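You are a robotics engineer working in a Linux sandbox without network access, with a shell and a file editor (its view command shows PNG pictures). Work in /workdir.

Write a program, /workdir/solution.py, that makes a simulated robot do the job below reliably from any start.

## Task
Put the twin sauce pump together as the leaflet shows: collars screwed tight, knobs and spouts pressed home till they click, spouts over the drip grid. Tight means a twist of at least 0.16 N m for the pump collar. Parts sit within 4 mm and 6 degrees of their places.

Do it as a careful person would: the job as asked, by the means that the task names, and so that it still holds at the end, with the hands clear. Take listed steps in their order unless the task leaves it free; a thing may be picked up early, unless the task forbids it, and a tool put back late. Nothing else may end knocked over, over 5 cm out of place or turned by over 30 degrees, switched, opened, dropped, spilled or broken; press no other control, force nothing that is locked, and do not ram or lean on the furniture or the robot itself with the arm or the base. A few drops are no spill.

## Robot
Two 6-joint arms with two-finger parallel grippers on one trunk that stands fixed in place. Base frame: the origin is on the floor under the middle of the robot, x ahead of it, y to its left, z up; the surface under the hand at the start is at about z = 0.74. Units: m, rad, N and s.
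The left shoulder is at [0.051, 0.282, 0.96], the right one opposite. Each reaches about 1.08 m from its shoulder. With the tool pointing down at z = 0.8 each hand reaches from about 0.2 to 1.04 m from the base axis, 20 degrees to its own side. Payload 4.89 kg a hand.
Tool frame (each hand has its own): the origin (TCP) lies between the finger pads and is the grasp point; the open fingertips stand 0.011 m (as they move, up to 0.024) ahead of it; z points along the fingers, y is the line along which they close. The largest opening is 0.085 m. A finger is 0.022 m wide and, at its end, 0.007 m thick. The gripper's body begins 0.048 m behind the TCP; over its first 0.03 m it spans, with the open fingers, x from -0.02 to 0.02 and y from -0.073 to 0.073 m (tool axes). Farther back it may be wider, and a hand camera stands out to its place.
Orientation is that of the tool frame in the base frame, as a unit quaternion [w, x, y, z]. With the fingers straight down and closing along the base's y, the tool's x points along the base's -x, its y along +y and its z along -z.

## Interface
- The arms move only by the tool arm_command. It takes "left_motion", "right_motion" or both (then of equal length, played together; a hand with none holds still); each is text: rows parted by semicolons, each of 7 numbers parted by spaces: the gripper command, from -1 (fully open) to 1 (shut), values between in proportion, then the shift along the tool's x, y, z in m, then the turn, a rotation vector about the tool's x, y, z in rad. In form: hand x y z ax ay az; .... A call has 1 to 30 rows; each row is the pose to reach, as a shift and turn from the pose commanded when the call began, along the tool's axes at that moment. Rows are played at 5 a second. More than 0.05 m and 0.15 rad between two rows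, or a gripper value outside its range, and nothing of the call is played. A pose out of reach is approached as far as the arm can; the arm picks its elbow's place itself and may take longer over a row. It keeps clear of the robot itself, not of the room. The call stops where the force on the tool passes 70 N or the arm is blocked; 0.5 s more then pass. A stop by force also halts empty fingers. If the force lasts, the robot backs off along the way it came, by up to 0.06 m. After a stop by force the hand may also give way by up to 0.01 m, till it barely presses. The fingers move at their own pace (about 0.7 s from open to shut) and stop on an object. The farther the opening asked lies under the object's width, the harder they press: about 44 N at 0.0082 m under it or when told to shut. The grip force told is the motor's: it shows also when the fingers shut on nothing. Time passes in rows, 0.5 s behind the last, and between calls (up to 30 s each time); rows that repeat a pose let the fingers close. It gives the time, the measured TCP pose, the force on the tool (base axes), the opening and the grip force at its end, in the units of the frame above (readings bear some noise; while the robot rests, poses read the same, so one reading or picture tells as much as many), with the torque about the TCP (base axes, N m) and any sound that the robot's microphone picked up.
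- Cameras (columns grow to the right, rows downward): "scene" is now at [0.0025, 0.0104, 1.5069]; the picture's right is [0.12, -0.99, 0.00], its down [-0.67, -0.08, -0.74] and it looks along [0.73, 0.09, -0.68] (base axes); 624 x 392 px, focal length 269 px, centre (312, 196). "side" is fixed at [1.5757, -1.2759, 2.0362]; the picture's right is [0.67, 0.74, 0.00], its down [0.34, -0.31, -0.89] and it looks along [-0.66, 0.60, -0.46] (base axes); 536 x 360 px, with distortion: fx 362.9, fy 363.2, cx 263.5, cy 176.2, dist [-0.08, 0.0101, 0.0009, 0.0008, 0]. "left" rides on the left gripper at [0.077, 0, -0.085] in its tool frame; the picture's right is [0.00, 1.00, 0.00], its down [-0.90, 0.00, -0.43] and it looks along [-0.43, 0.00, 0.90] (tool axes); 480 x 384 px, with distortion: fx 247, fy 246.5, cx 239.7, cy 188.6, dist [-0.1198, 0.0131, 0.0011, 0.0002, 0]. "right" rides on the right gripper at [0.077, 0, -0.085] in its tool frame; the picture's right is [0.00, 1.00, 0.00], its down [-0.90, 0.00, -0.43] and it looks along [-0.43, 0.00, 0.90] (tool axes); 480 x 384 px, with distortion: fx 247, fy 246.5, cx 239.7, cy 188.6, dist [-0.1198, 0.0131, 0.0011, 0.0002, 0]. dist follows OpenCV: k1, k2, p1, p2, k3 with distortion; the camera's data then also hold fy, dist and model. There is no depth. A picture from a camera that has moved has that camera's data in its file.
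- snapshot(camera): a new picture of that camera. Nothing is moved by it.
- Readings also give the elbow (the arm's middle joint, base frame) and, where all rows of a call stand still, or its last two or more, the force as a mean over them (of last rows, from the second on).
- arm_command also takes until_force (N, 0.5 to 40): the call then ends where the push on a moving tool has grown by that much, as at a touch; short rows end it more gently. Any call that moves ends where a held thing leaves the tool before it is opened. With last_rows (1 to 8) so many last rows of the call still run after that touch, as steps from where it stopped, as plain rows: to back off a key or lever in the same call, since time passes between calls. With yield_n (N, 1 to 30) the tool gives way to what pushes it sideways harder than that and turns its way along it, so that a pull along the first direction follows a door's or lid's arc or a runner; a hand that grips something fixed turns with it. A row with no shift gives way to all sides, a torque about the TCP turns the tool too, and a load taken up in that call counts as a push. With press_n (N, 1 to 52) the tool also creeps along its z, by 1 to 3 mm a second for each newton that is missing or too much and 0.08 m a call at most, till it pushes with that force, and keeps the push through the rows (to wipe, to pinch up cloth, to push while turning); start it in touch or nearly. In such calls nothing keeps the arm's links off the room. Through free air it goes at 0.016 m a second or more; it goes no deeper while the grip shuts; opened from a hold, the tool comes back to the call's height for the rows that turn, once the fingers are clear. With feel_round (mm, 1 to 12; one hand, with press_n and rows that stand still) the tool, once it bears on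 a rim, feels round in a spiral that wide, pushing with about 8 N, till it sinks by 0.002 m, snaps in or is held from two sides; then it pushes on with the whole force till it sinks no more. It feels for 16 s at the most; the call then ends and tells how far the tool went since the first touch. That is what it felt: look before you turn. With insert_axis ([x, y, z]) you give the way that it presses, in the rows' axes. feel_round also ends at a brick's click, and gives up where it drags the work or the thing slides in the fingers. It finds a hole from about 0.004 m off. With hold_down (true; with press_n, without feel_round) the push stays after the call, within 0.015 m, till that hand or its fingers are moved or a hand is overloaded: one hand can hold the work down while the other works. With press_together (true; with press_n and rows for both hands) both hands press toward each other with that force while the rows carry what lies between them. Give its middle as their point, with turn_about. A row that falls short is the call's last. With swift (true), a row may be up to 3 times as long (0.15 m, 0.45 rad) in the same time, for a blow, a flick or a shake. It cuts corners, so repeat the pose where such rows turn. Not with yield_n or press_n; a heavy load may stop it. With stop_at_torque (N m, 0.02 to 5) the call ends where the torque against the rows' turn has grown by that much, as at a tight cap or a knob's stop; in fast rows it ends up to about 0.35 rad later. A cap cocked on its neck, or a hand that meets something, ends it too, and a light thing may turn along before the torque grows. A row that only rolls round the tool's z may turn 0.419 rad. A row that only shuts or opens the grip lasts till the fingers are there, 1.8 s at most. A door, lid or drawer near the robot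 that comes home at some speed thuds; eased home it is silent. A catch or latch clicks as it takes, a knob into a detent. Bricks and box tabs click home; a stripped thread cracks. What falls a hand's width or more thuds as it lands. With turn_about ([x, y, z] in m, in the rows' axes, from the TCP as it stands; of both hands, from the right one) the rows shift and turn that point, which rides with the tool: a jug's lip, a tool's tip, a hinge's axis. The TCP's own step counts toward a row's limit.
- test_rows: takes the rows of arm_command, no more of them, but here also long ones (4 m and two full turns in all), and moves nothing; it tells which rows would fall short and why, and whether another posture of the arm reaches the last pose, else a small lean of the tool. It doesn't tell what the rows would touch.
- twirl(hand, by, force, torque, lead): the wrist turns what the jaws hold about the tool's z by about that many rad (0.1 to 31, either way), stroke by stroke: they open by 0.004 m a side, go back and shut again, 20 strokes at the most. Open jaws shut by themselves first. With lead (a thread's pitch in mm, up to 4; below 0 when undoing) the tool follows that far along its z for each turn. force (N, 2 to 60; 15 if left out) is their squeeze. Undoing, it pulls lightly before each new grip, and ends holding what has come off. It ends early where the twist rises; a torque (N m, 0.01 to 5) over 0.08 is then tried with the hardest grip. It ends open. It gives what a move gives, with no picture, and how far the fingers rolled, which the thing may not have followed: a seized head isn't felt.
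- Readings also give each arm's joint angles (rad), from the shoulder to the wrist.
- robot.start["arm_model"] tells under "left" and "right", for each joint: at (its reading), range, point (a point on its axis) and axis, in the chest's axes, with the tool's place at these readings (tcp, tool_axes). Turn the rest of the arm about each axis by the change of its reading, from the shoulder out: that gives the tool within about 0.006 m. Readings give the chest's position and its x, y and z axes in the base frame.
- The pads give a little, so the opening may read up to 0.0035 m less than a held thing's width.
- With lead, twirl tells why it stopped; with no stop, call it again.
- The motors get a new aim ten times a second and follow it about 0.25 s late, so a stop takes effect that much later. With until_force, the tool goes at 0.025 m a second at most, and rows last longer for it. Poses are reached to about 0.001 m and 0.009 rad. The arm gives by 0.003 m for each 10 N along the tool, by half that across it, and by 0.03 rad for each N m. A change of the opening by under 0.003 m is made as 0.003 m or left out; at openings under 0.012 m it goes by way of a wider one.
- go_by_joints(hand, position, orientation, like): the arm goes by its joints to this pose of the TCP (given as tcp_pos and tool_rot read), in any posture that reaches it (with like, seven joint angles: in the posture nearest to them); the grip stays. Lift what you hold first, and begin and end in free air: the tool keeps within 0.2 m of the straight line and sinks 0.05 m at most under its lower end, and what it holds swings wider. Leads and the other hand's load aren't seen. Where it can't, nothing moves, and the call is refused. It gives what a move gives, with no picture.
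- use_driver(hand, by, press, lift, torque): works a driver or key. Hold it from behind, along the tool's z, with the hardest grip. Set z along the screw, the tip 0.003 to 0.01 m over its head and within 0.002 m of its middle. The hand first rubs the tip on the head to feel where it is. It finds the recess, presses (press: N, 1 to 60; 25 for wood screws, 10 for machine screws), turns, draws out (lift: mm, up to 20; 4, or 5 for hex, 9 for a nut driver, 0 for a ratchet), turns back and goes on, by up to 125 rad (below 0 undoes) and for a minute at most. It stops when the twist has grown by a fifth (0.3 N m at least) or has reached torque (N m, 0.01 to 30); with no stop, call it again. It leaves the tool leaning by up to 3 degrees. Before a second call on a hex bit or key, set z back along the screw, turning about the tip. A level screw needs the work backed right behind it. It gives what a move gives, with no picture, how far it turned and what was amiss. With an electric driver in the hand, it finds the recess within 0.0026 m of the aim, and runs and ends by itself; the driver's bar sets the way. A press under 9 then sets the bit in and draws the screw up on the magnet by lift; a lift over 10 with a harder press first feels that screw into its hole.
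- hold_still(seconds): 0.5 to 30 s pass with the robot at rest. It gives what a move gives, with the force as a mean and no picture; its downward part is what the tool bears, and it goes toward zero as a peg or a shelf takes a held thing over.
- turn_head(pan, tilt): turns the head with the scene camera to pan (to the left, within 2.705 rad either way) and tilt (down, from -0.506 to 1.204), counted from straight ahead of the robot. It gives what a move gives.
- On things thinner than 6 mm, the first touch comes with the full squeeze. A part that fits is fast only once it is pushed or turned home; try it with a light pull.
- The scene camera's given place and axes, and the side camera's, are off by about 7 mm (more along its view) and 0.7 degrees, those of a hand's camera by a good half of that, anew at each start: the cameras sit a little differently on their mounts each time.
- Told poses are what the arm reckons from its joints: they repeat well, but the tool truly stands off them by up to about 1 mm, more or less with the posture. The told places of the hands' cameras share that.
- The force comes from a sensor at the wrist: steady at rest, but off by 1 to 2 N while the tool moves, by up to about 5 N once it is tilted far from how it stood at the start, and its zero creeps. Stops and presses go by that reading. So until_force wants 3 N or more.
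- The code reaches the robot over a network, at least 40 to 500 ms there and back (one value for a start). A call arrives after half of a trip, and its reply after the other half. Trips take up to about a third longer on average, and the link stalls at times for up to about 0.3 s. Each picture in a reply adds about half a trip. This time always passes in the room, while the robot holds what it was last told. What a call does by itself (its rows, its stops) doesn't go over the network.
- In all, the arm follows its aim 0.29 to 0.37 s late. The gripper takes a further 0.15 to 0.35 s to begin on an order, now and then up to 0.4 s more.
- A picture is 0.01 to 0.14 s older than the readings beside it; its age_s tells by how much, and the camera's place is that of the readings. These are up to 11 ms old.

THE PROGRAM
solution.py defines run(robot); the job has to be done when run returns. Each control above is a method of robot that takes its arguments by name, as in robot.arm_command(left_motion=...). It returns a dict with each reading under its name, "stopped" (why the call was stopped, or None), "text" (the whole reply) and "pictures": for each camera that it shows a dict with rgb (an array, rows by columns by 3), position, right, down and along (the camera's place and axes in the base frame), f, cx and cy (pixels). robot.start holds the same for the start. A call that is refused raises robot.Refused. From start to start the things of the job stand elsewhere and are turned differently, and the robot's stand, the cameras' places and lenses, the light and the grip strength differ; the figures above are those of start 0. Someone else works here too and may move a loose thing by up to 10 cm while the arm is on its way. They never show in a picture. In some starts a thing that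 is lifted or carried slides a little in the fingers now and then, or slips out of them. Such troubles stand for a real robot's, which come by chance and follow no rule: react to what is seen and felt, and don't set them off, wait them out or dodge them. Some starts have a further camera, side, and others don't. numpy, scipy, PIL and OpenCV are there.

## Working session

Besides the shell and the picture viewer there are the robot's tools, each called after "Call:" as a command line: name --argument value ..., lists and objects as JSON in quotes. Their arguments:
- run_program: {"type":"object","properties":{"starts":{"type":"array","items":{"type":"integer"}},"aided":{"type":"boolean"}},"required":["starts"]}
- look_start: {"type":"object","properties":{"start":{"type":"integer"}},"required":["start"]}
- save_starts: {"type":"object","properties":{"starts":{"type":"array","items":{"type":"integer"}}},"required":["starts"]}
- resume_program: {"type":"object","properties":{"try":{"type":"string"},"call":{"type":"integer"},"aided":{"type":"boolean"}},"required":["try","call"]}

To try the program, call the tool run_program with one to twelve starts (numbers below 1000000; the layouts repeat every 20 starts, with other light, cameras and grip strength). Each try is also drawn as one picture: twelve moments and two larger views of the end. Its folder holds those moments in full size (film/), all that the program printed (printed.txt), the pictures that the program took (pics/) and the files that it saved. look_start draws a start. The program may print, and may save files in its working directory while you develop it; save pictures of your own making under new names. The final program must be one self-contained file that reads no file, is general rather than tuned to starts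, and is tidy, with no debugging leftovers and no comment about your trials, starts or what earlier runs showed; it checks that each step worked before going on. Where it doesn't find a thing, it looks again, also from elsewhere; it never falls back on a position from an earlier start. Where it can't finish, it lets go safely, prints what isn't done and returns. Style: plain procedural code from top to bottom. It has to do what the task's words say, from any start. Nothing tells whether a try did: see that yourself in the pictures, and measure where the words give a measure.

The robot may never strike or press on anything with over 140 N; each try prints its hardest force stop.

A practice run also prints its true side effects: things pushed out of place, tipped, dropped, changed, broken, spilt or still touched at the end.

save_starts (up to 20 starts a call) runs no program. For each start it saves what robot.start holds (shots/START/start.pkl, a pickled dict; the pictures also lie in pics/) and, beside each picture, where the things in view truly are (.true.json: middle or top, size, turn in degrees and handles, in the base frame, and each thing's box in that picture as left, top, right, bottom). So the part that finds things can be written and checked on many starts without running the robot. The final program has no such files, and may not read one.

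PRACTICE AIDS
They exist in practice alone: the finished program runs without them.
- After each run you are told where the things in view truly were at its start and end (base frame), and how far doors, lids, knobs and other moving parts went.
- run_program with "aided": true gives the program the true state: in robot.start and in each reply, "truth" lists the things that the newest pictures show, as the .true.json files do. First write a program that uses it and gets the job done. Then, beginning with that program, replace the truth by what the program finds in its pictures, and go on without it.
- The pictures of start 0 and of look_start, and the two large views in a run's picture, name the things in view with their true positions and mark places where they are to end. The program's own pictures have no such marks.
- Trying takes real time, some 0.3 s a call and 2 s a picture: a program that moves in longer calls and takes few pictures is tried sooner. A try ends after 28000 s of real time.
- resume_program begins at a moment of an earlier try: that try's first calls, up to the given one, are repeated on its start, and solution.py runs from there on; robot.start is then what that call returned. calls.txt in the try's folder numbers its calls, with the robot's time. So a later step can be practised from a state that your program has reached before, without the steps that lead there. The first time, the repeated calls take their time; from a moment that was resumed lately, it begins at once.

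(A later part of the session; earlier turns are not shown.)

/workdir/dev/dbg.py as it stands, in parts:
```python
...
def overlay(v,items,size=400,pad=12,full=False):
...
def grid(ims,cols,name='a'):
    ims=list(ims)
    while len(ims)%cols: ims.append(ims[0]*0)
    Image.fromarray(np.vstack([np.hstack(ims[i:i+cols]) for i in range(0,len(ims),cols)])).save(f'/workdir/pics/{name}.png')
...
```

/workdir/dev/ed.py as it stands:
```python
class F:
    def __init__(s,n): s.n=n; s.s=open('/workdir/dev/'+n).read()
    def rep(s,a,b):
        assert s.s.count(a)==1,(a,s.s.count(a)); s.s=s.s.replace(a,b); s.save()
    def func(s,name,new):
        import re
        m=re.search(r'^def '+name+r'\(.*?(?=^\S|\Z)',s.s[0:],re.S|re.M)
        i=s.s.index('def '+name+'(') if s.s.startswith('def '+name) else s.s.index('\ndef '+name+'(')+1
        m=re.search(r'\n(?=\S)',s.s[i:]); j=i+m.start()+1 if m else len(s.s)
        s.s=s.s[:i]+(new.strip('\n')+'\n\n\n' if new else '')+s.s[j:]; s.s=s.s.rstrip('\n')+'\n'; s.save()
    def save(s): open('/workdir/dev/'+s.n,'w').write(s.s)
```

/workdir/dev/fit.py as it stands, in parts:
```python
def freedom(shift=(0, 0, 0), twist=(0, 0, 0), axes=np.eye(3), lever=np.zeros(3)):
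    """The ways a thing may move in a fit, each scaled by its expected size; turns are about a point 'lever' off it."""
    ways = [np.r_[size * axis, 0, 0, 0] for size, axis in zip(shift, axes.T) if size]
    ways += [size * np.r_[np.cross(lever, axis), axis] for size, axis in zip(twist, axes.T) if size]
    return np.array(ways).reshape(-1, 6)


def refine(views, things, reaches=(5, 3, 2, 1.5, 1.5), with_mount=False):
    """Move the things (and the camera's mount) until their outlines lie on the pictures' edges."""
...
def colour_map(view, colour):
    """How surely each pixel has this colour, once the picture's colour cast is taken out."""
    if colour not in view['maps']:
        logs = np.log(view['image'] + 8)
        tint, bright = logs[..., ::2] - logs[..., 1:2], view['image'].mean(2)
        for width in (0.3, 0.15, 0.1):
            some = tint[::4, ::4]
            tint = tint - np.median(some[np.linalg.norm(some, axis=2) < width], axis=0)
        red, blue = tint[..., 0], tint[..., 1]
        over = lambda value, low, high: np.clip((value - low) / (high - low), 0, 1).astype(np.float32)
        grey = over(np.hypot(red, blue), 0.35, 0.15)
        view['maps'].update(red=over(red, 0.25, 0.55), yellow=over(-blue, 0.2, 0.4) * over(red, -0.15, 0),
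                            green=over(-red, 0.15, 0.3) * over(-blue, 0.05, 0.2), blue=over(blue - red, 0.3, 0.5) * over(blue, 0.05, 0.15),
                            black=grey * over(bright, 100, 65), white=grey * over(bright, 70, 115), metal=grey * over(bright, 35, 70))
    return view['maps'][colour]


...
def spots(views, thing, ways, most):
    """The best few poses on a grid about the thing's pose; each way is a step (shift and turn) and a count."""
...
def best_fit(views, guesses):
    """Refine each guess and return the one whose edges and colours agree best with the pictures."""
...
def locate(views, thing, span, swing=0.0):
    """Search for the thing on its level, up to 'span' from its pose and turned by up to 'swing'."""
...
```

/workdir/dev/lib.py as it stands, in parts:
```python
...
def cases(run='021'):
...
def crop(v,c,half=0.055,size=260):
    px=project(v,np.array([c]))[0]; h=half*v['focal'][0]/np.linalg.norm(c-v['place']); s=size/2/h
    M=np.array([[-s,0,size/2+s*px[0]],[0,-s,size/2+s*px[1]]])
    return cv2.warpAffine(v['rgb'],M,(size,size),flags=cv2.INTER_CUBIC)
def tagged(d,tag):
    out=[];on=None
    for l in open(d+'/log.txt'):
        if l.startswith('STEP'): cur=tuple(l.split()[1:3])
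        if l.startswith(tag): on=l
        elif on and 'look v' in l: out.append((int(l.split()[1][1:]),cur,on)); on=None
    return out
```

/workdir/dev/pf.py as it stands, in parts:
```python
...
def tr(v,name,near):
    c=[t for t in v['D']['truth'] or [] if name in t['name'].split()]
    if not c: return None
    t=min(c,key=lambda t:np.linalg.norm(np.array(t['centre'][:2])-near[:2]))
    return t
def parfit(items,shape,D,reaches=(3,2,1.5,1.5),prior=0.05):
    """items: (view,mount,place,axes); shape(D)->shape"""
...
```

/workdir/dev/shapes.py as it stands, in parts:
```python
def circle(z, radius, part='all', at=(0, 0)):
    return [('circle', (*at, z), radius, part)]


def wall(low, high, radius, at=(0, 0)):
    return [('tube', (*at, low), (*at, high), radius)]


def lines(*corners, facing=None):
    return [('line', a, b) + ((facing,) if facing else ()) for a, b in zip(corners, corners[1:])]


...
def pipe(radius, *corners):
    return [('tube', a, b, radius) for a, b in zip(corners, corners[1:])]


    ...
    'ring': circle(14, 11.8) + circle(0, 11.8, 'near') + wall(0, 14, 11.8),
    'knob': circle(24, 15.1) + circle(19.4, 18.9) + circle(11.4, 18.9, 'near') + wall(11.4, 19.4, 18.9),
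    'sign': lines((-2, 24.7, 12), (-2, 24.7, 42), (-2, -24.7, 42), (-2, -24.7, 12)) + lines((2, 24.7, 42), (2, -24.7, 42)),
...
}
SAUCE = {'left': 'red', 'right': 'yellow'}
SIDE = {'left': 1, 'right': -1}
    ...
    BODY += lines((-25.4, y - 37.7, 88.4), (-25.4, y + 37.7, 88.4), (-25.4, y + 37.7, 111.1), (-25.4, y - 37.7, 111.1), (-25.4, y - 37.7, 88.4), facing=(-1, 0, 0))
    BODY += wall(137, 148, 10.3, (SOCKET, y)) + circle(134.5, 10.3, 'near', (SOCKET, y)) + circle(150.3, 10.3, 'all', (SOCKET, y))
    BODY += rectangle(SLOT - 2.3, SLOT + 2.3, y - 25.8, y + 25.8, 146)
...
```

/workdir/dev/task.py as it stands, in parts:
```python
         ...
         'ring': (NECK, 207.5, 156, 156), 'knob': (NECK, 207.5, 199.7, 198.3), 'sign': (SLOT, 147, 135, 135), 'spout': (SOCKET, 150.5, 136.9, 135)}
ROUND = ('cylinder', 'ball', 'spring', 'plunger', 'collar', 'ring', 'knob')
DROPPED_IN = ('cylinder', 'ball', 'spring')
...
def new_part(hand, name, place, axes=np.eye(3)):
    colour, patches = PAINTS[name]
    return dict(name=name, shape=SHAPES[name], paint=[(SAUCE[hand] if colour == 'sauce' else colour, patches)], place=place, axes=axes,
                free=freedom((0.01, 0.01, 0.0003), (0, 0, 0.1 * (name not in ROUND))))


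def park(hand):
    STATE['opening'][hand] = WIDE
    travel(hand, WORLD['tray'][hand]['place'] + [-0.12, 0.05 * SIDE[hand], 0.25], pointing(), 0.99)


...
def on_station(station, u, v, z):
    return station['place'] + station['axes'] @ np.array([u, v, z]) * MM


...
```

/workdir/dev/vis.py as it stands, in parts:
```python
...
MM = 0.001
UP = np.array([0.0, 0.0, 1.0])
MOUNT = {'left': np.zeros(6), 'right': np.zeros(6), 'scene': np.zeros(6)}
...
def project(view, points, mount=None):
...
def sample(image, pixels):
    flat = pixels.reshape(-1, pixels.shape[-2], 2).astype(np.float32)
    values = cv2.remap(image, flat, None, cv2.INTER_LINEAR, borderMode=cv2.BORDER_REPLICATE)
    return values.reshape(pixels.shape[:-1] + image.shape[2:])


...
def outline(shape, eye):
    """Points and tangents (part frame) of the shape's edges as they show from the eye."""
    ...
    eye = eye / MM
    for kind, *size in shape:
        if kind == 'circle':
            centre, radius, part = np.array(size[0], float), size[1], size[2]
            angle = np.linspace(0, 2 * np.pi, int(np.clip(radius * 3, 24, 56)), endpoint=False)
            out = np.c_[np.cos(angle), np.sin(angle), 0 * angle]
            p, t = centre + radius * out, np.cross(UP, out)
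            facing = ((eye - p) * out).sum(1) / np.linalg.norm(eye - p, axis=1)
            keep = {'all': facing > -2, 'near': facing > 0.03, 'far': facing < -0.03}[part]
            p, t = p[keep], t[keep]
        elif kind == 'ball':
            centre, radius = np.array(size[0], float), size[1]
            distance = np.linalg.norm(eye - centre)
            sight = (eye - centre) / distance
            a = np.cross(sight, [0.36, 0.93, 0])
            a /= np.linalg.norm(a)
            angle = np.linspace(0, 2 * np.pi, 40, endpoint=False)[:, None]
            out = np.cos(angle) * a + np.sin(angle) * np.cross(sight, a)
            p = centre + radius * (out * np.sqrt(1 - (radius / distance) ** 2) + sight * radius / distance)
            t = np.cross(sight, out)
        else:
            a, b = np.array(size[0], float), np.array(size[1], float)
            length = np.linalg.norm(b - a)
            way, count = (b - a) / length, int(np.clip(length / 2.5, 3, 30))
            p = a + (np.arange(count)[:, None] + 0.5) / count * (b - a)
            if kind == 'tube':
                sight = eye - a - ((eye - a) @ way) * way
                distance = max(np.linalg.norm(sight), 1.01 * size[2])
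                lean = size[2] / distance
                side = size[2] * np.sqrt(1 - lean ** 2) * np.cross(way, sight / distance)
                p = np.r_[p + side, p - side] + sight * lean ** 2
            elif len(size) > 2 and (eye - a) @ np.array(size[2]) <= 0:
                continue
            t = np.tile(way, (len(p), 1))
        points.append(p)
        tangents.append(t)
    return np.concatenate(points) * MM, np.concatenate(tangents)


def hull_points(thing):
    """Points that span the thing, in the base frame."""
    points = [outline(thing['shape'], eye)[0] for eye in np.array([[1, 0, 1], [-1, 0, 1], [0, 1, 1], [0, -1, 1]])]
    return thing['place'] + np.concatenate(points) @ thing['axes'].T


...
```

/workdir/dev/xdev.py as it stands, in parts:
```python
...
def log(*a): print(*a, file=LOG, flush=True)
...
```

View /workdir/pics/a.png

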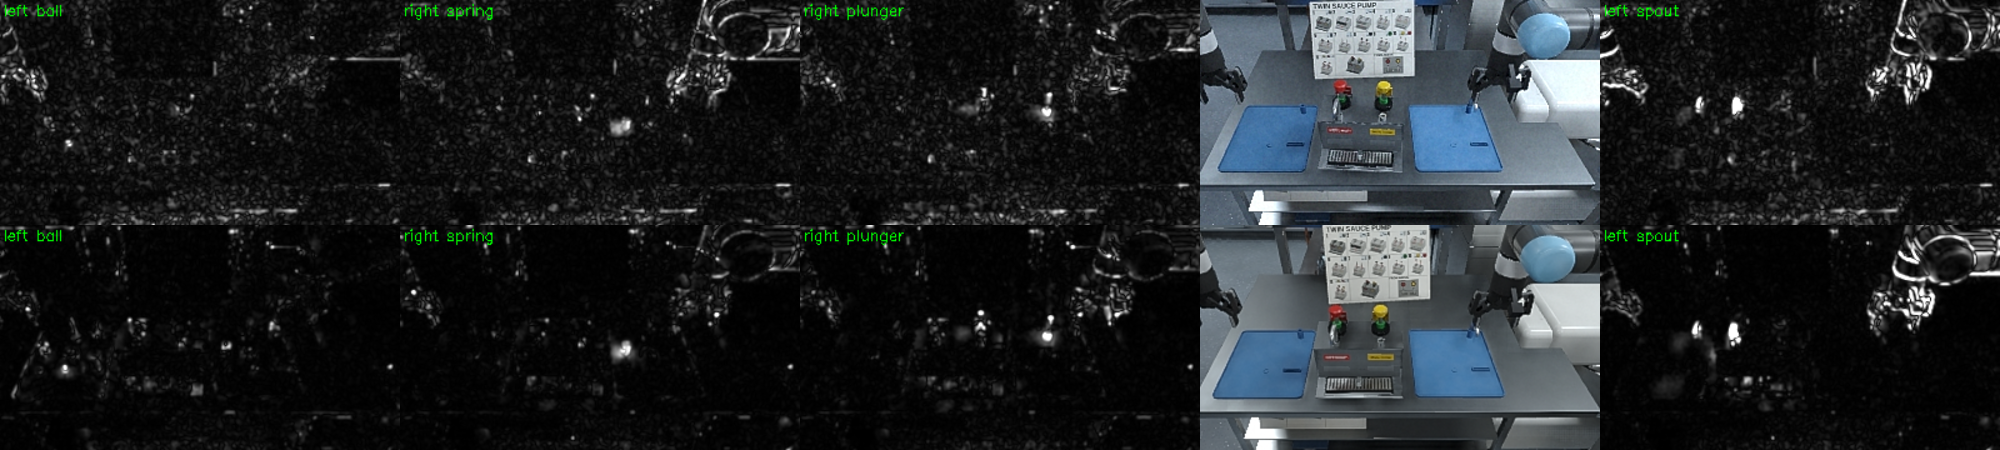

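```bash
cd /workdir/runs; for d in 01[6-9]_* 020_* 023_*; do p=$(grep -h -E "search|SLIP|slide|Stopped" $d/printed.txt | cut -c1-70 | tr '\n' ';' | sed 's/  */ /g'); [ -n "$p" ] && echo "$d: $p"; done; ls 020_start8; grep -l -i "moved" */*.txt | head; for d in 020_start*; do grep -B3 -A8 "SEARCH" $d/log.txt | grep -E "locate|SEARCH" | cut -c1-170; done | head -40
```

```text
016_start0: Stopped: the right grid does not go in. Not done: right grid, left cyl;
017_start0: Stopped: the right collar does not get tight. Not done: right collar, ;
018_start0: search right spring;
018_start5: search left pan;search left pan;search left pan;
019_start14: search left pan;Stopped: the left pan is not to be found. Not done: left pan, right gr;
019_start18: search right grid;search right spout;search right spout;Stopped: the right spout is out of reach. Not done: right spout;
019_start19: search left pan;Stopped: the right grid does not go in. Not done: right grid, left cyl;
019_start8: search left pan;Stopped: the left pan is not to be found. Not done: left pan, right gr;
019_start9: Stopped: the right sign does not go in. Not done: right sign, left spo;
020_start19: search right grid;Stopped: the left spout does not go in. Not done: left spout, right sp;
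020_start20: slide right sign [-0. -0. 3.1];
020_start23: slide left sign [0.1 0.1 6.2];
020_start24: search left ring;
020_start26: SLIP call 104 [array([669.2, 17.9, 840. ])] stopped in row 10 (right ;search right grid;search right grid;search right grid;search right grid;search right grid;Stopped: the right grid could not be brought to its place. Not done: r;
020_start27: search left spout;Stopped: the left spout is not to be found. Not done: left spout, righ;
020_start8: search left collar;
calls.txt
film
film.png
log.txt
pics
printed.txt
solution.py
state_left_ball.pk
state_left_collar.pk
state_left_cylinder.pk
state_left_knob.pk
state_left_pan.pk
state_left_plunger.pk
state_left_ring.pk
state_left_sign.pk
state_left_spout.pk
state_left_spring.pk
state_push_back.pk
state_right_ball.pk
state_right_collar.pk
state_right_cylinder.pk
state_right_grid.pk
state_right_knob.pk
state_right_plunger.pk
state_right_ring.pk
state_right_sign.pk
state_right_spout.pk
state_right_spring.pk
v001.pkl
v002.pkl
v003.pkl
v004.pkl
v005.pkl
v006.pkl
v007.pkl
v008.pkl
v009.pkl
v010.pkl
v011.pkl
v012.pkl
v013.pkl
v014.pkl
v015.pkl
v016.pkl
v017.pkl
v018.pkl
v019.pkl
v020.pkl
v021.pkl
v022.pkl
v023.pkl
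v024.pkl
v025.pkl
v026.pkl
v027.pkl
v028.pkl
v029.pkl
v030.pkl
v031.pkl
v032.pkl
v033.pkl
v034.pkl
v035.pkl
v036.pkl
v037.pkl
v038.pkl
v039.pkl
v040.pkl
v041.pkl
v042.pkl
v043.pkl
v044.pkl
v045.pkl
v046.pkl
v047.pkl
v048.pkl
v049.pkl
v050.pkl
v051.pkl
v052.pkl
v053.pkl
v054.pkl
v055.pkl
v056.pkl
v057.pkl
v058.pkl
v059.pkl
v060.pkl
v061.pkl
v062.pkl
v063.pkl
v064.pkl
v065.pkl
v066.pkl
v067.pkl
v068.pkl
v069.pkl
v070.pkl
v071.pkl
v072.pkl
v073.pkl
v074.pkl
v075.pkl
v076.pkl
v077.pkl
v078.pkl
v079.pkl
v080.pkl
v081.pkl
v082.pkl
v083.pkl
v084.pkl
v085.pkl
v086.pkl
v087.pkl
v088.pkl
v089.pkl
v090.pkl
v091.pkl
v092.pkl
v093.pkl
v094.pkl
v095.pkl
v096.pkl
v097.pkl
v098.pkl
v099.pkl
v100.pkl
    locate grid 0.008 [ 694.7 -260.6  744.3] [ 0.   0.  -0.8] s 0.11 m 0.28 n 113 | true [0.703, -0.231, 0.76] yaw -91.0 tilt 0 z [0.744, 0.776]
  SEARCH right grid
    locate grid 0.15 [ 702.2 -230.7  744.5] [ 0.   0.  -0.8] s 0.62 m 0.62 n 349 | true [0.703, -0.231, 0.76] yaw -91.0 tilt 0 z [0.744, 0.776]
    locate grid 0.008 [ 702.4 -230.9  744.6] [ 0.   0.  -0.8] s 0.63 m 0.63 n 120 | true [0.703, -0.231, 0.76] yaw -91.0 tilt 0 z [0.744, 0.776]
    locate ring 0.008 [754.4 446.3 743.8] [0.  0.  0.2] s 0.00 m 0.02 n 60 | true [0.673, 0.429, 0.751] yaw -93.0 tilt 0 z [0.744, 0.758]
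  SEARCH left ring
    locate ring 0.15 [673.3 429.2 743.8] [0.  0.  0.2] s 0.45 m 0.45 n 173 | true [0.673, 0.429, 0.751] yaw -93.0 tilt 0 z [0.744, 0.758]
    locate ring 0.008 [672.8 428.8 743.8] [0.  0.  0.2] s 0.53 m 0.53 n 60 | true [0.673, 0.429, 0.751] yaw -93.0 tilt 0 z [0.744, 0.758]
  SEARCH right grid
    locate grid 0.15 [ 613.2 -260.8  745. ] [ 0.   0.  -0.8] s 0.23 m 0.24 n 360 | true [0.67, -0.069, 0.786] yaw -92.0 tilt 16 z [0.744, 0.828]
    locate grid 0.008 [ 607.8 -253.4  745. ] [0.  0.  0.2] s 0.18 m 0.23 n 120 | true [0.67, -0.069, 0.786] yaw -92.0 tilt 16 z [0.744, 0.828]
  SEARCH right grid
    locate grid 0.15 [ 610.4 -370.5  745. ] [0.  0.  0.1] s 0.28 m 0.31 n 324 | true [0.67, -0.069, 0.786] yaw -92.0 tilt 16 z [0.744, 0.828]
    locate grid 0.008 [ 607.4 -374.6  745. ] [0.  0.  0.2] s 0.22 m 0.26 n 120 | true [0.67, -0.069, 0.786] yaw -92.0 tilt 16 z [0.744, 0.828]
    locate grid 0.008 [ 605.1 -382.9  745. ] [0.  0.  0.3] s 0.21 m 0.26 n 120 | true [0.67, -0.069, 0.786] yaw -92.0 tilt 16 z [0.744, 0.828]
  SEARCH right grid
    locate grid 0.15 [ 610.1 -506.1  745. ] [0.  0.  0.4] s 0.27 m 0.27 n 313 | true [0.67, -0.069, 0.786] yaw -92.0 tilt 16 z [0.744, 0.828]
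    locate grid 0.008 [ 607.6 -508.9  745. ] [0.  0.  0.3] s 0.22 m 0.22 n 120 | true [0.67, -0.069, 0.786] yaw -92.0 tilt 16 z [0.744, 0.828]
    locate grid 0.008 [ 604.9 -506.2  745. ] [0.  0.  0.4] s 0.22 m 0.22 n 120 | true [0.67, -0.069, 0.786] yaw -92.0 tilt 16 z [0.744, 0.828]
  SEARCH right grid
    locate grid 0.15 [ 609.  -376.5  745. ] [0.  0.  0.1] s 0.24 m 0.28 n 313 | true [0.67, -0.069, 0.786] yaw -92.0 tilt 16 z [0.744, 0.828]
    locate grid 0.008 [ 607.2 -369.9  745. ] [0.  0.  0.2] s 0.21 m 0.25 n 120 | true [0.67, -0.069, 0.786] yaw -92.0 tilt 16 z [0.744, 0.828]
  SEARCH right grid
    locate grid 0.15 [ 610.1 -505.   745. ] [0.  0.  0.3] s 0.25 m 0.25 n 319 | true [0.67, -0.069, 0.786] yaw -92.0 tilt 16 z [0.744, 0.828]
  SEARCH left spout
    locate spout 0.15 [834.8 206.3 743.9] [ 0.   0.  -1.8] s 0.12 m 0.13 n 278 | true [0.695, 0.114, 0.915] yaw -86.0 tilt 5 z [0.871, 0.959]
    locate collar 0.008 [834.3 364.1 743.9] [ 0.   0.  -0.4] s 0.00 m 0.01 n 89 | true [0.914, 0.372, 0.752] yaw -89.0 tilt 0 z [0.744, 0.76]
  SEARCH left collar
    locate collar 0.15 [914.8 371.8 743.8] [ 0.   0.  -0.4] s 0.36 m 0.48 n 278 | true [0.914, 0.372, 0.752] yaw -89.0 tilt 0 z [0.744, 0.76]
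    locate collar 0.008 [914.3 371.9 743.8] [ 0.   0.  -0.4] s 0.50 m 0.50 n 88 | true [0.914, 0.372, 0.752] yaw -89.0 tilt 0 z [0.744, 0.76]
```

```bash
cd /workdir/dev; cat > g11.py <<'EOF'
exec(open('lib.py').read())
ims=[]
for s in (19,29,31):
    d=f'/workdir/runs/023_start{s}'
    for n,cur,_ in tagged(d,'BORE'):
        v=lv(n,d); st=v['D']['world']['station'][cur[0]]; c=on_station(st,50,65*SIDE[cur[0]],75)
        out=[]
        for nm in ('cylinder','ball','spring'):
            t=tr(v,nm,c)
            if t and np.linalg.norm(np.array(t['centre'][:2])-c[:2])<0.03: out.append((nm,np.round((np.array(t['centre'])-c)/MM,1)[:2].tolist(),t['foot_top_z'],t['tilt']))
        if cur[1]!='cylinder': print(s,cur,out)
        ims.append(crop(v,c,0.022,200))
grid(ims,6)
EOF
python g11.py
```

```text
19 ('left', 'ball') [('cylinder', [-0.3, 0.0], [0.804, 0.892], 0), ('ball', [-0.3, 0.0], [0.802, 0.83], 152)]
19 ('right', 'ball') [('cylinder', [0.0, 0.6], [0.804, 0.892], 0), ('ball', [0.0, 0.6], [0.802, 0.83], 27)]
19 ('left', 'spring') [('cylinder', [-0.3, -0.0], [0.804, 0.892], 0), ('ball', [-0.3, -0.0], [0.802, 0.83], 153), ('spring', [-2.3, -0.0], [0.808, 0.853], 0)]
19 ('right', 'spring') [('cylinder', [0.3, 0.8], [0.804, 0.892], 0), ('ball', [0.3, 0.8], [0.802, 0.83], 27), ('spring', [-0.7, 0.8], [0.808, 0.853], 0)]
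29 ('left', 'ball') [('cylinder', [-1.6, 0.7], [0.804, 0.892], 0), ('ball', [4.4, -0.3], [0.802, 0.833], 108)]
29 ('right', 'ball') [('cylinder', [-0.3, -0.9], [0.804, 0.892], 0), ('ball', [-0.3, -0.9], [0.801, 0.832], 144)]
29 ('left', 'spring') [('cylinder', [-0.4, -0.1], [0.804, 0.892], 0), ('ball', [-0.4, -0.1], [0.803, 0.829], 90), ('spring', [-0.4, 0.9], [0.808, 0.853], 0)]
29 ('right', 'spring') [('cylinder', [-0.2, -0.5], [0.804, 0.892], 0), ('ball', [-0.2, -0.5], [0.801, 0.832], 144), ('spring', [-1.2, 0.5], [0.808, 0.853], 0)]
31 ('left', 'ball') [('cylinder', [-1.7, -0.3], [0.804, 0.892], 0), ('ball', [-1.7, -0.3], [0.803, 0.829], 103)]
31 ('right', 'ball') [('cylinder', [-1.7, 0.4], [0.804, 0.892], 0), ('ball', [-1.7, 0.4], [0.804, 0.828], 163)]
31 ('left', 'spring') [('cylinder', [-0.5, 0.2], [0.804, 0.892], 0), ('ball', [-0.5, 0.2], [0.803, 0.829], 103), ('spring', [-1.5, 0.2], [0.808, 0.853], 0)]
31 ('right', 'spring') [('cylinder', [-1.9, 0.3], [0.804, 0.892], 0), ('ball', [-1.9, 0.3], [0.804, 0.828], 163), ('spring', [-1.9, 0.3], [0.808, 0.853], 0)]
```

View /workdir/pics/a.png

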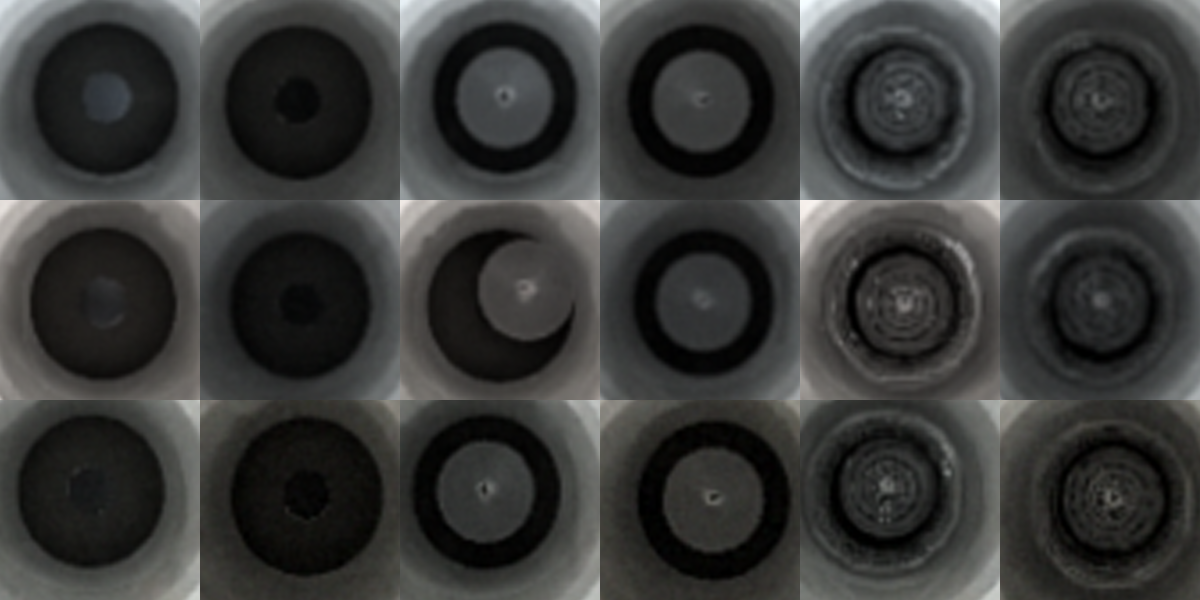

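```bash
cd /workdir/dev; mkdir -p ../bak; cp vis.py shapes.py fit.py mot.py task.py ../bak/; cat > g12.py <<'EOF'
exec(open('lib.py').read())
for s in (19,29,31):
    d=f'/workdir/runs/023_start{s}'
    for n,cur,_ in tagged(d,'BORE'):
        v=lv(n,d); st=v['D']['world']['station'][cur[0]]; out=[]
        for shape,z,span in ((circle(9,9.4),68,0.008),(circle(44,14),67.5,0.004),(circle(44,12),67.5,0.004),(circle(42,13.5)+circle(36,11.5),67.5,0.004)):
            g=dict(shape=shape,paint=[],place=on_station(st,50,65*SIDE[cur[0]],z),axes=np.eye(3),free=freedom((0.002,0.002,0)))
            out.append(round(locate([v],g,span)['score'],2))
        c=on_station(st,50,65*SIDE[cur[0]],111.5)
        g=np.log(v['rgb'].astype(np.float32).mean(2)+10); hp=abs(cv2.GaussianBlur(g,(0,0),0.8)-cv2.GaussianBlur(g,(0,0),2))
        tex=[round(float(sample(hp,project(v,c+outline(circle(0,r),UP)[0]).reshape(1,-1,2)).mean())*100,1) for r in (3,4.5,11,12,13)]
        print(s,cur,np.array(out),tex)
EOF
python g12.py
```

```text
19 ('left', 'cylinder') [0.22 0.34 0.67 0.23] [4.6, 5.0, 9.3, 11.6, 6.9]
19 ('right', 'cylinder') [0.2  0.26 0.64 0.23] [8.8, 5.1, 13.1, 13.1, 8.1]
19 ('left', 'ball') [0.68 0.34 0.71 0.22] [2.6, 2.4, 16.6, 13.7, 8.5]
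19 ('right', 'ball') [0.66 0.24 0.63 0.2 ] [1.2, 0.8, 15.5, 15.6, 9.9]
19 ('left', 'spring') [0.5  0.31 0.36 0.4 ] [3.5, 2.7, 7.6, 9.7, 4.9]
19 ('right', 'spring') [0.51 0.26 0.25 0.22] [3.4, 4.1, 8.2, 9.0, 3.4]
29 ('left', 'cylinder') [0.2  0.32 0.69 0.28] [4.5, 2.3, 18.4, 10.4, 11.2]
29 ('right', 'cylinder') [0.18 0.28 0.6  0.23] [6.8, 3.9, 11.5, 12.3, 6.4]
29 ('left', 'ball') [0.5  0.34 0.56 0.25] [7.9, 11.3, 14.8, 12.7, 9.5]
29 ('right', 'ball') [0.55 0.28 0.64 0.23] [2.0, 1.6, 16.7, 15.3, 8.7]
29 ('left', 'spring') [0.63 0.36 0.4  0.36] [4.5, 3.8, 6.3, 10.5, 5.9]
29 ('right', 'spring') [0.47 0.24 0.26 0.28] [5.1, 4.0, 10.2, 7.2, 5.6]
31 ('left', 'cylinder') [0.2  0.28 0.67 0.27] [1.9, 2.5, 7.8, 7.1, 8.0]
31 ('right', 'cylinder') [0.22 0.28 0.59 0.22] [6.7, 6.8, 10.7, 9.5, 9.1]
31 ('left', 'ball') [0.61 0.3  0.66 0.27] [4.3, 10.3, 13.7, 11.7, 9.0]
31 ('right', 'ball') [0.65 0.3  0.6  0.21] [3.4, 11.0, 14.0, 11.0, 9.3]
31 ('left', 'spring') [0.51 0.26 0.37 0.35] [10.7, 9.7, 11.5, 9.8, 6.0]
31 ('right', 'spring') [0.55 0.3  0.37 0.28] [8.1, 8.6, 12.3, 8.0, 6.0]
```

```bash
cd /workdir/dev; cat > /tmp/p.py <<'EOF'
import sys; sys.path.insert(0,'/workdir/dev')
from ed import F
v=F('vis.py')
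v.rep("""            keep = {'all': facing > -2, 'near': facing > 0.03, 'far': facing < -0.03}[part]
""","""            near, above = facing > 0.03, np.full(len(p), eye[2] > centre[2])
            keep = {'top': near | above, 'foot': near | ~above, 'far': facing < -0.03, 'upper': above, 'under': ~above}[part]
""")
v.rep("""            if kind == 'tube':
                sight""","""            if size[-1] and (eye - a) @ np.array(size[-1]) <= 0:
                continue
            if kind == 'tube':
                sight""")
v.rep("""            elif len(size) > 2 and (eye - a) @ np.array(size[2]) <= 0:
                continue
""","")
s=F('shapes.py')
s.func('circle','''def circle(z, radius, part='top', at=(0, 0)):
    """A level circle: the top or foot of a wall, its far half, or a hole in an upper or under side."""
    return [('circle', (*at, z), radius, part)]''')
s.func('wall','''def wall(start, end, radius, at=(0, 0), facing=None):
    return [('tube', (*at, start), (*at, end), radius, facing)]''')
s.func('lines','''def lines(*corners, facing=None):
    """Straight edges; with facing, they show only from that side."""
    return [('line', a, b, facing) for a, b in zip(corners, corners[1:])]''')
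s.rep("[('tube', a, b, radius) for","[('tube', a, b, radius, None) for")
s.s=s.s.replace("'near'","'foot'").replace("'all', (","'top', ("); s.save()
s.rep("circle(88, 22.2) + circle(88, 17) + circle(0, 18.5, 'foot') + wall(0, 50, 18.5)","circle(88, 22.2) + circle(88, 17, 'upper') + circle(0, 18.5, 'foot') + wall(0, 50, 18.5)")
s.rep("circle(24, 15.1) + circle(19.4","circle(24, 15.1, 'upper') + circle(19.4")
s.rep("""SAUCE = {""","""# Further edges and colours that show on a part which has fallen.
BELOW = (0, 0, -1)
FALLEN_EDGES = {
    'cylinder': wall(50, 82, 18.5),
    'spring': circle(44, 14, 'upper'),
    'collar': circle(16, 7, 'upper') + circle(0, 21, 'under') + circle(14, 7, 'under'),
    'ring': circle(14, 6.3, 'upper') + circle(0, 6.3, 'under'),
    'knob': circle(0, 12, 'under') + circle(0, 6, 'under') + wall(11, 0, 12, facing=BELOW),
    'sign': lines((-2, 24.7, 12), (-2, 24.7, 0), (-2, -24.7, 0), (-2, -24.7, 12)),
    'spout': wall(3, 38, 5.8) + circle(0, 5.6, 'foot'),
}
FALLEN_PAINTS = {
    'spring': [('busy', circle(12, 8) + circle(22, 8) + circle(32, 8))],
    'sign': [('busy', lines((-2, -15, 31), (-2, 15, 31)) * 2)],
    'spout': [('metal', lines((0, 0, 5), (0, 0, 60)))],
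}
SAUCE = {""")
f=F('fit.py')
f.rep("""        view['maps'].update(red=""","""        relief = abs(logs - cv2.GaussianBlur(logs, (0, 0), 1.5)).mean(2)
        view['maps'].update(busy=over(cv2.GaussianBlur(relief, (0, 0), 2), 0.012, 0.04), red=""")
f.s+='''

def locate_freely(views, thing, attitudes, spot):
    """Search for a thing that lies about the spot in one of the attitudes, on that level or a little above it."""
    corners = (hull_points(thing) - thing['place']) @ thing['axes']
    middle = (corners.min(0) + corners.max(0)) / 2
    shifts, guesses = 0.004 * np.eye(6)[:3], []
    for axes in attitudes:
        place = spot - axes @ middle * [1, 1, 0] + (0.007 - (corners @ axes[2]).min()) * UP
        guesses += spots(views, dict(thing, place=place, axes=axes), [(shifts[0], 6), (shifts[1], 6), (1.75 * shifts[2], 1)], 1)
    finer = []
    for guess in sorted(guesses, key=lambda guess: -guess['score'])[:12]:
        lever = -guess['axes'] @ middle
        turns = freedom(twist=[min(0.003 / np.abs(corners - middle).max(), 0.1)] * 3, lever=lever)
        guess['free'] = freedom((0.003, 0.003, 0.003), (0.1, 0.1, 0.1), lever=lever)
        for _ in range(2):
            guess = spots(views, guess, [(step / 2, 1) for step in shifts] + [(step, 2) for step in turns], 1)[0]
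        finer.append(guess)
    return best_fit(views, finer)
'''
f.save()
t=F('task.py')
t.rep("""def park(hand):""","""def fallen_part(hand, name):
    part = new_part(hand, name, np.zeros(3))
    return dict(part, shape=part['shape'] + FALLEN_EDGES.get(name, []), paint=part['paint'] + FALLEN_PAINTS.get(name, []))


def attitudes(name):
    \"\"\"The ways in which the part may have come to lie.\"\"\"
    yaws, pitches, rolls = ATTITUDES.get(name, (range(0, 360, 15), range(0, 181, 15), [0]))
    return [Rot.from_euler('ZYX', (yaw, pitch, roll), degrees=True).as_matrix() for yaw in yaws for pitch in pitches for roll in rolls
            if name not in ROUND or yaw == 0 or pitch % 180]


def park(hand):""")
t.rep("""ROUND = (""","""# Yaws, pitches and rolls (degrees) to try for a fallen part, where they are not those of any round thing.
ATTITUDES = dict.fromkeys(('pan', 'grid'), (range(-90, 90, 5), (-20, 0, 20), range(-18, 19, 6)))
ATTITUDES.update(dict.fromkeys(('spring', 'ring'), (range(0, 360, 15), range(0, 91, 15), [0])), ball=([0], [0], [0]),
                 sign=(range(0, 360, 15), (0, 70, 90, 110), range(-75, 76, 25)), spout=(range(0, 360, 15), (-20, 0, 20), (-110, -90, -70, 0, 70, 90, 110)))
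ROUND = (""")
EOF
python /tmp/p.py
cat > g13.py <<'EOF'
exec(open('lib.py').read())
rng=np.random.default_rng(0); ims=[]
names=sys.argv[1].split(',')
for c in cases():
    if c['c'] is None or len(c['views'])<5 or c['name'] not in names or c['c'][2]<0.7: continue
    V=[lv(n,c['d']) for n in c['views'][3:]]
    T=tr(V[0],c['name'],c['c']) or tr(V[1],c['name'],c['c'])
    lvl=0.8745 if c['c'][2]>0.87 else 0.744
    if 0.77<c['c'][2]<0.87 and abs(c['c'][0]-0.79)<0.02 and abs(c['c'][1]-0.05)<0.1: continue
    t0=time.time(); spot=np.r_[c['c'][:2]+rng.uniform(-0.012,0.012,2),lvl]
    t=locate_freely(V,fallen_part(c['hand'],c['name']),attitudes(c['name']),spot)
    H=hull_points(t); L=(H-t['place'])@t['axes']; mid=t['place']+t['axes']@((L.min(0)+L.max(0))/2)
    tilt=np.degrees(np.arccos(t['axes'][2,2]))
    print(c['d'][-7:],c['name'],'tilt',c['tilt'],round(tilt),'err',np.round((mid-c['c'])/MM).astype(int),'s',round(t['score'],2),'m',round(t['match'],2),'t',round(time.time()-t0))
    im=overlay(V[0],[t],220); cv2.putText(im,f"{c['name']} {c['tilt']} {t['score']:.2f}",(3,14),0,0.5,(255,0,255)); ims.append(im)
grid(ims,8,sys.argv[2])
EOF
(python g13.py pan,grid,cylinder,ball,spring a > /tmp/o1 2>&1 &  python g13.py plunger,collar,ring,knob,sign b > /tmp/o2 2>&1; wait); cat /tmp/o1 /tmp/o2
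```

```text
_start0 pan tilt 0 2 err [ 0 -1  0] s 0.25 m 0.26 t 15
_start0 grid tilt 5 4 err [-1  0  7] s 0.48 m 0.48 t 13
_start0 cylinder tilt 88 87 err [ 1  1 -2] s 0.37 m 0.38 t 7
_start0 cylinder tilt 26 26 err [ 1  0 -1] s 0.47 m 0.47 t 7
_start0 ball tilt 148 19 err [ 1  1 -2] s 0.29 m 0.3 t 0
_start0 ball tilt 45 6 err [-1 -2  0] s 0.4 m 0.44 t 0
_start0 spring tilt 75 111 err [  6  -1 -14] s 0.34 m 0.35 t 6
start13 pan tilt 0 1 err [0 0 0] s 0.41 m 0.41 t 15
start13 grid tilt 0 0 err [ 0 -1  7] s 0.64 m 0.64 t 13
start13 cylinder tilt 83 83 err [ 1  0 -2] s 0.53 m 0.54 t 7
start13 cylinder tilt 96 96 err [ 1 -1  0] s 0.61 m 0.62 t 7
start13 ball tilt 17 8 err [ 3 -1  0] s 0.46 m 0.46 t 0
start13 ball tilt 85 18 err [ 3  2 -2] s 0.26 m 0.3 t 0
start17 pan tilt 0 2 err [-1 -1  1] s 0.36 m 0.36 t 13
start17 grid tilt 9 9 err [ 1 -2  8] s 0.69 m 0.69 t 12
start17 cylinder tilt 0 0 err [0 0 1] s 0.39 m 0.39 t 7
start17 ball tilt 104 8 err [ 1 -1  5] s 0.39 m 0.4 t 0
start17 spring tilt 0 4 err [ 2  0 -2] s 0.38 m 0.41 t 6
start17 spring tilt 46 38 err [ 1 -1  0] s 0.29 m 0.32 t 6
start22 grid tilt 2 4 err [ 0 17  1] s 0.49 m 0.52 t 12
start22 cylinder tilt 0 0 err [0 0 1] s 0.53 m 0.53 t 6
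start22 ball tilt 35 17 err [0 0 3] s 0.32 m 0.33 t 0
start22 ball tilt 49 6 err [ 1 -1  2] s 0.46 m 0.5 t 0
start22 spring tilt 90 63 err [ 2 -2  2] s 0.27 m 0.31 t 5
_start7 pan tilt 0 1 err [ 0 -1  0] s 0.44 m 0.44 t 14
_start7 grid tilt 6 6 err [-1 -1  9] s 0.65 m 0.65 t 12
_start7 cylinder tilt 86 89 err [ 1  0 -1] s 0.65 m 0.66 t 7
_start7 cylinder tilt 0 0 err [-1  1  1] s 0.58 m 0.58 t 6
_start7 ball tilt 177 1 err [ 3  1 -2] s 0.45 m 0.45 t 0
_start7 ball tilt 2 13 err [1 0 3] s 0.41 m 0.41 t 0
_start7 spring tilt 0 3 err [ 1  1 -1] s 0.44 m 0.46 t 5
_start0 plunger tilt 96 118 err [  7 -27  18] s 0.07 m 0.09 t 6
_start0 plunger tilt 96 92 err [ 1  0 -7] s 0.31 m 0.33 t 6
_start0 ring tilt 180 3 err [0 1 0] s 0.3 m 0.3 t 5
_start0 ring tilt 0 2 err [-1  0 -2] s 0.55 m 0.55 t 5
_start0 knob tilt 147 33 err [0 3 1] s 0.26 m 0.26 t 6
_start0 sign tilt 1 1 err [-4  2  4] s 0.31 m 0.31 t 17
_start0 sign tilt 7 2 err [0 0 2] s 0.43 m 0.45 t 17
start13 plunger tilt 90 92 err [ 0 -2 -1] s 0.37 m 0.38 t 6
start13 ring tilt 90 89 err [ 0 -1  0] s 0.45 m 0.46 t 5
start13 sign tilt 0 1 err [ 1  0 -2] s 0.47 m 0.47 t 16
start13 sign tilt 72 70 err [0 1 5] s 0.42 m 0.42 t 17
start17 plunger tilt 0 1 err [ 0  0 -1] s 0.39 m 0.39 t 6
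start17 plunger tilt 0 0 err [1 0 2] s 0.47 m 0.47 t 6
start22 plunger tilt 0 0 err [1 0 0] s 0.39 m 0.39 t 6
start22 plunger tilt 96 93 err [0 2 0] s 0.35 m 0.36 t 6
start22 collar tilt 0 8 err [0 0 1] s 0.29 m 0.29 t 6
start22 sign tilt 0 1 err [-2  1  5] s 0.37 m 0.37 t 16
start22 sign tilt 105 101 err [-1 -1  2] s 0.59 m 0.64 t 16
_start7 plunger tilt 0 0 err [ 2  0 -2] s 0.49 m 0.49 t 7
_start7 plunger tilt 96 97 err [ 1  2 -2] s 0.37 m 0.38 t 6
_start7 ring tilt 90 102 err [ 1  2 -2] s 0.31 m 0.32 t 5
_start7 ring tilt 0 2 err [-1  1  0] s 0.6 m 0.6 t 5
_start7 knob tilt 0 7 err [2 0 3] s 0.45 m 0.45 t 6
_start7 sign tilt 23 22 err [0 0 0] s 0.56 m 0.57 t 16
```

View /workdir/pics/a.png

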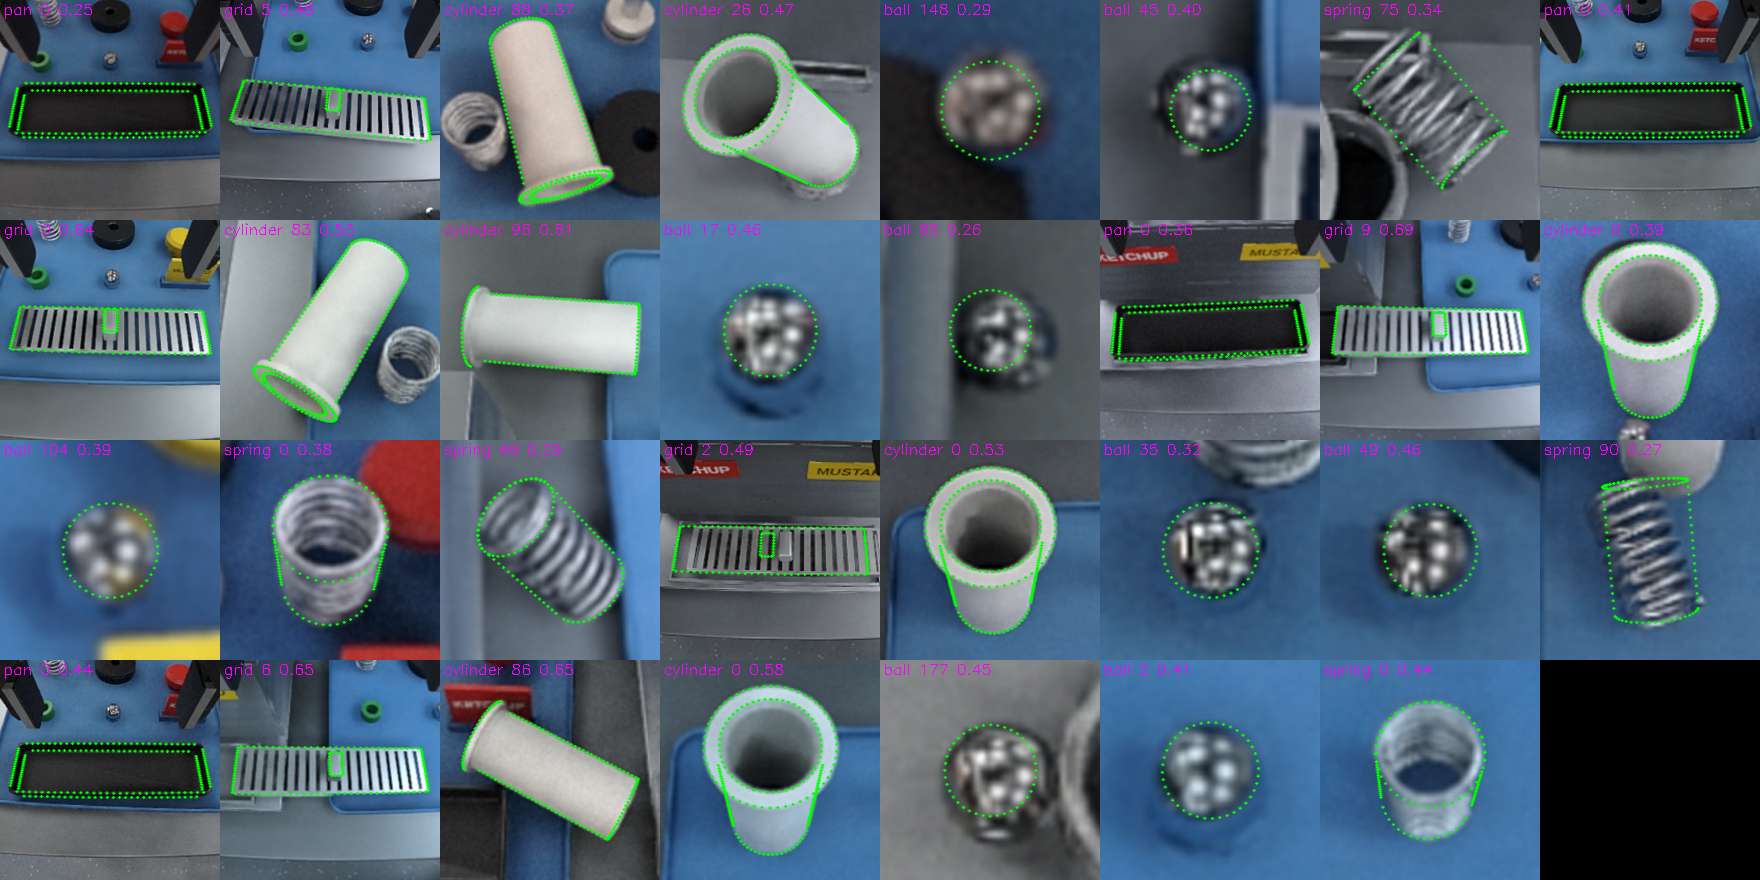

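View /workdir/pics/b.png

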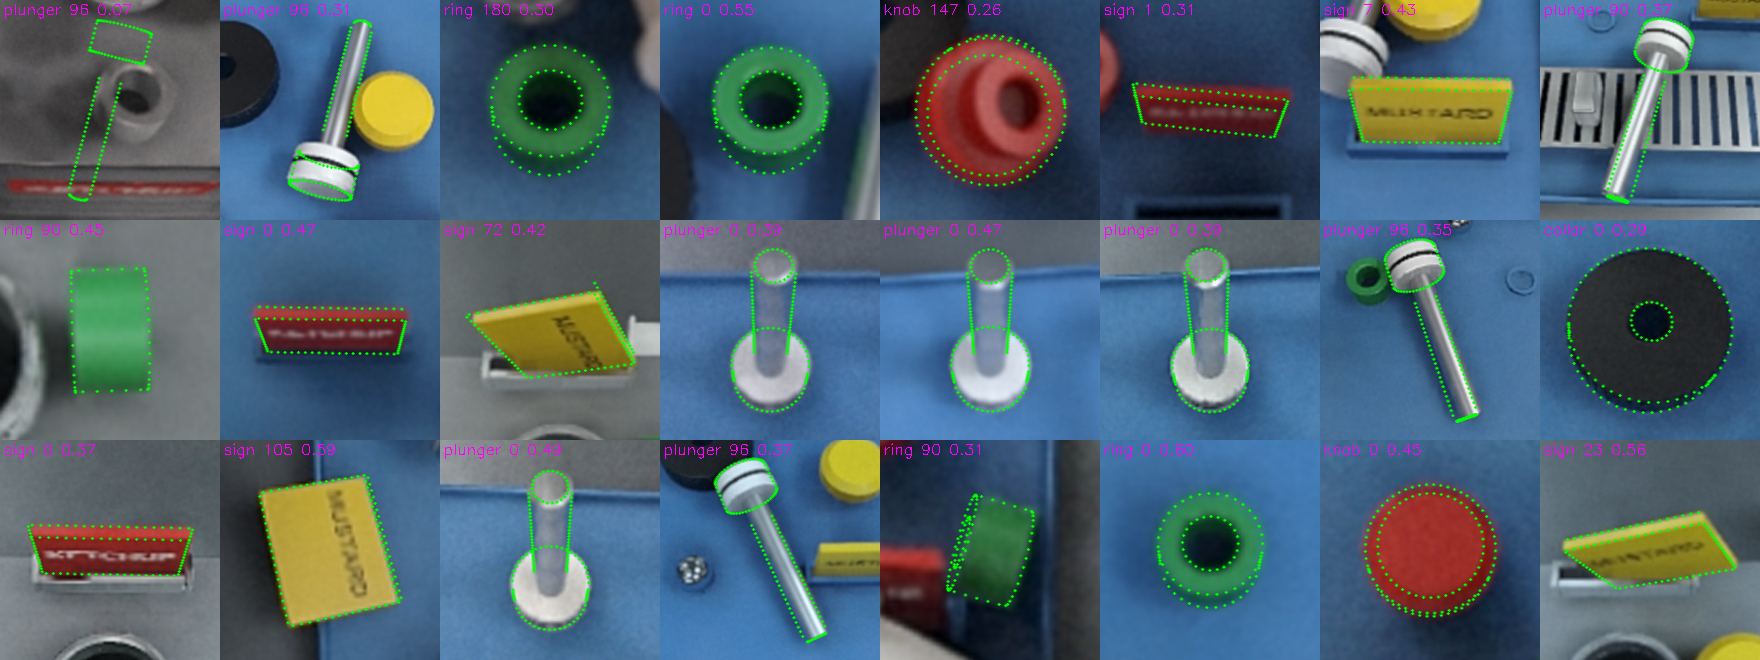

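```bash
cd /workdir/dev; cat > g14.py <<'EOF'
exec(open('lib.py').read())
c=[c for c in cases() if c['name']=='knob' and c.get('tilt')==147][0]
V=[lv(n,c['d']) for n in c['views'][3:]]
p=fallen_part('left','knob'); 
A=[a for a in attitudes('knob') if a[2,2]<-0.6]
t=locate_freely(V,p,A,np.r_[c['c'][:2],0.744]); print(t['score'],np.degrees(np.arccos(t['axes'][2,2])))
sh=lambda D: circle(19.4,18.9)+circle(D['zu'],18.9,'foot')+wall(11.4,19.4,18.9)+circle(D['z0'],D['rs'],'under')+circle(D['z0'],D['rb'],'under')+circle(D['z1'],D['r1'],'under')
D=dict(zu=11.4,z0=0,rs=11,rb=5.5,z1=9,r1=14)
for k in range(3):
    D=parfit([(v,MOUNT['left'],t['place'],t['axes']) for v in V],sh,D,(4,3,2) if k==0 else (2,),0.01)
    t['shape']=sh(D); refine(V,[t],(2,1.5))
print(t['match'],np.degrees(np.arccos(t['axes'][2,2])))
grid([overlay(v,[t],300) for v in V]+[crop(v,c['c'],0.027,300) for v in V],6)
EOF
python g14.py
```

```text
0.2767632288164859 147.9176599161052
{'zu': 11.75, 'z0': -0.15, 'rs': 12.12, 'rb': 6.25, 'z1': 7.55, 'r1': 13.07} match 0.209
{'zu': 11.76, 'z0': -0.4, 'rs': 12.33, 'rb': 6.29, 'z1': 7.87, 'r1': 12.75} match 0.259
{'zu': 11.54, 'z0': -0.43, 'rs': 12.28, 'rb': 6.3, 'z1': 7.88, 'r1': 12.73} match 0.262
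{'zu': 11.52, 'z0': -0.49, 'rs': 12.32, 'rb': 6.35, 'z1': 7.76, 'r1': 12.72} match 0.264
{'zu': 11.53, 'z0': -0.51, 'rs': 12.39, 'rb': 6.38, 'z1': 7.62, 'r1': 12.75} match 0.265
0.26261320626907086 146.83881714044725
```

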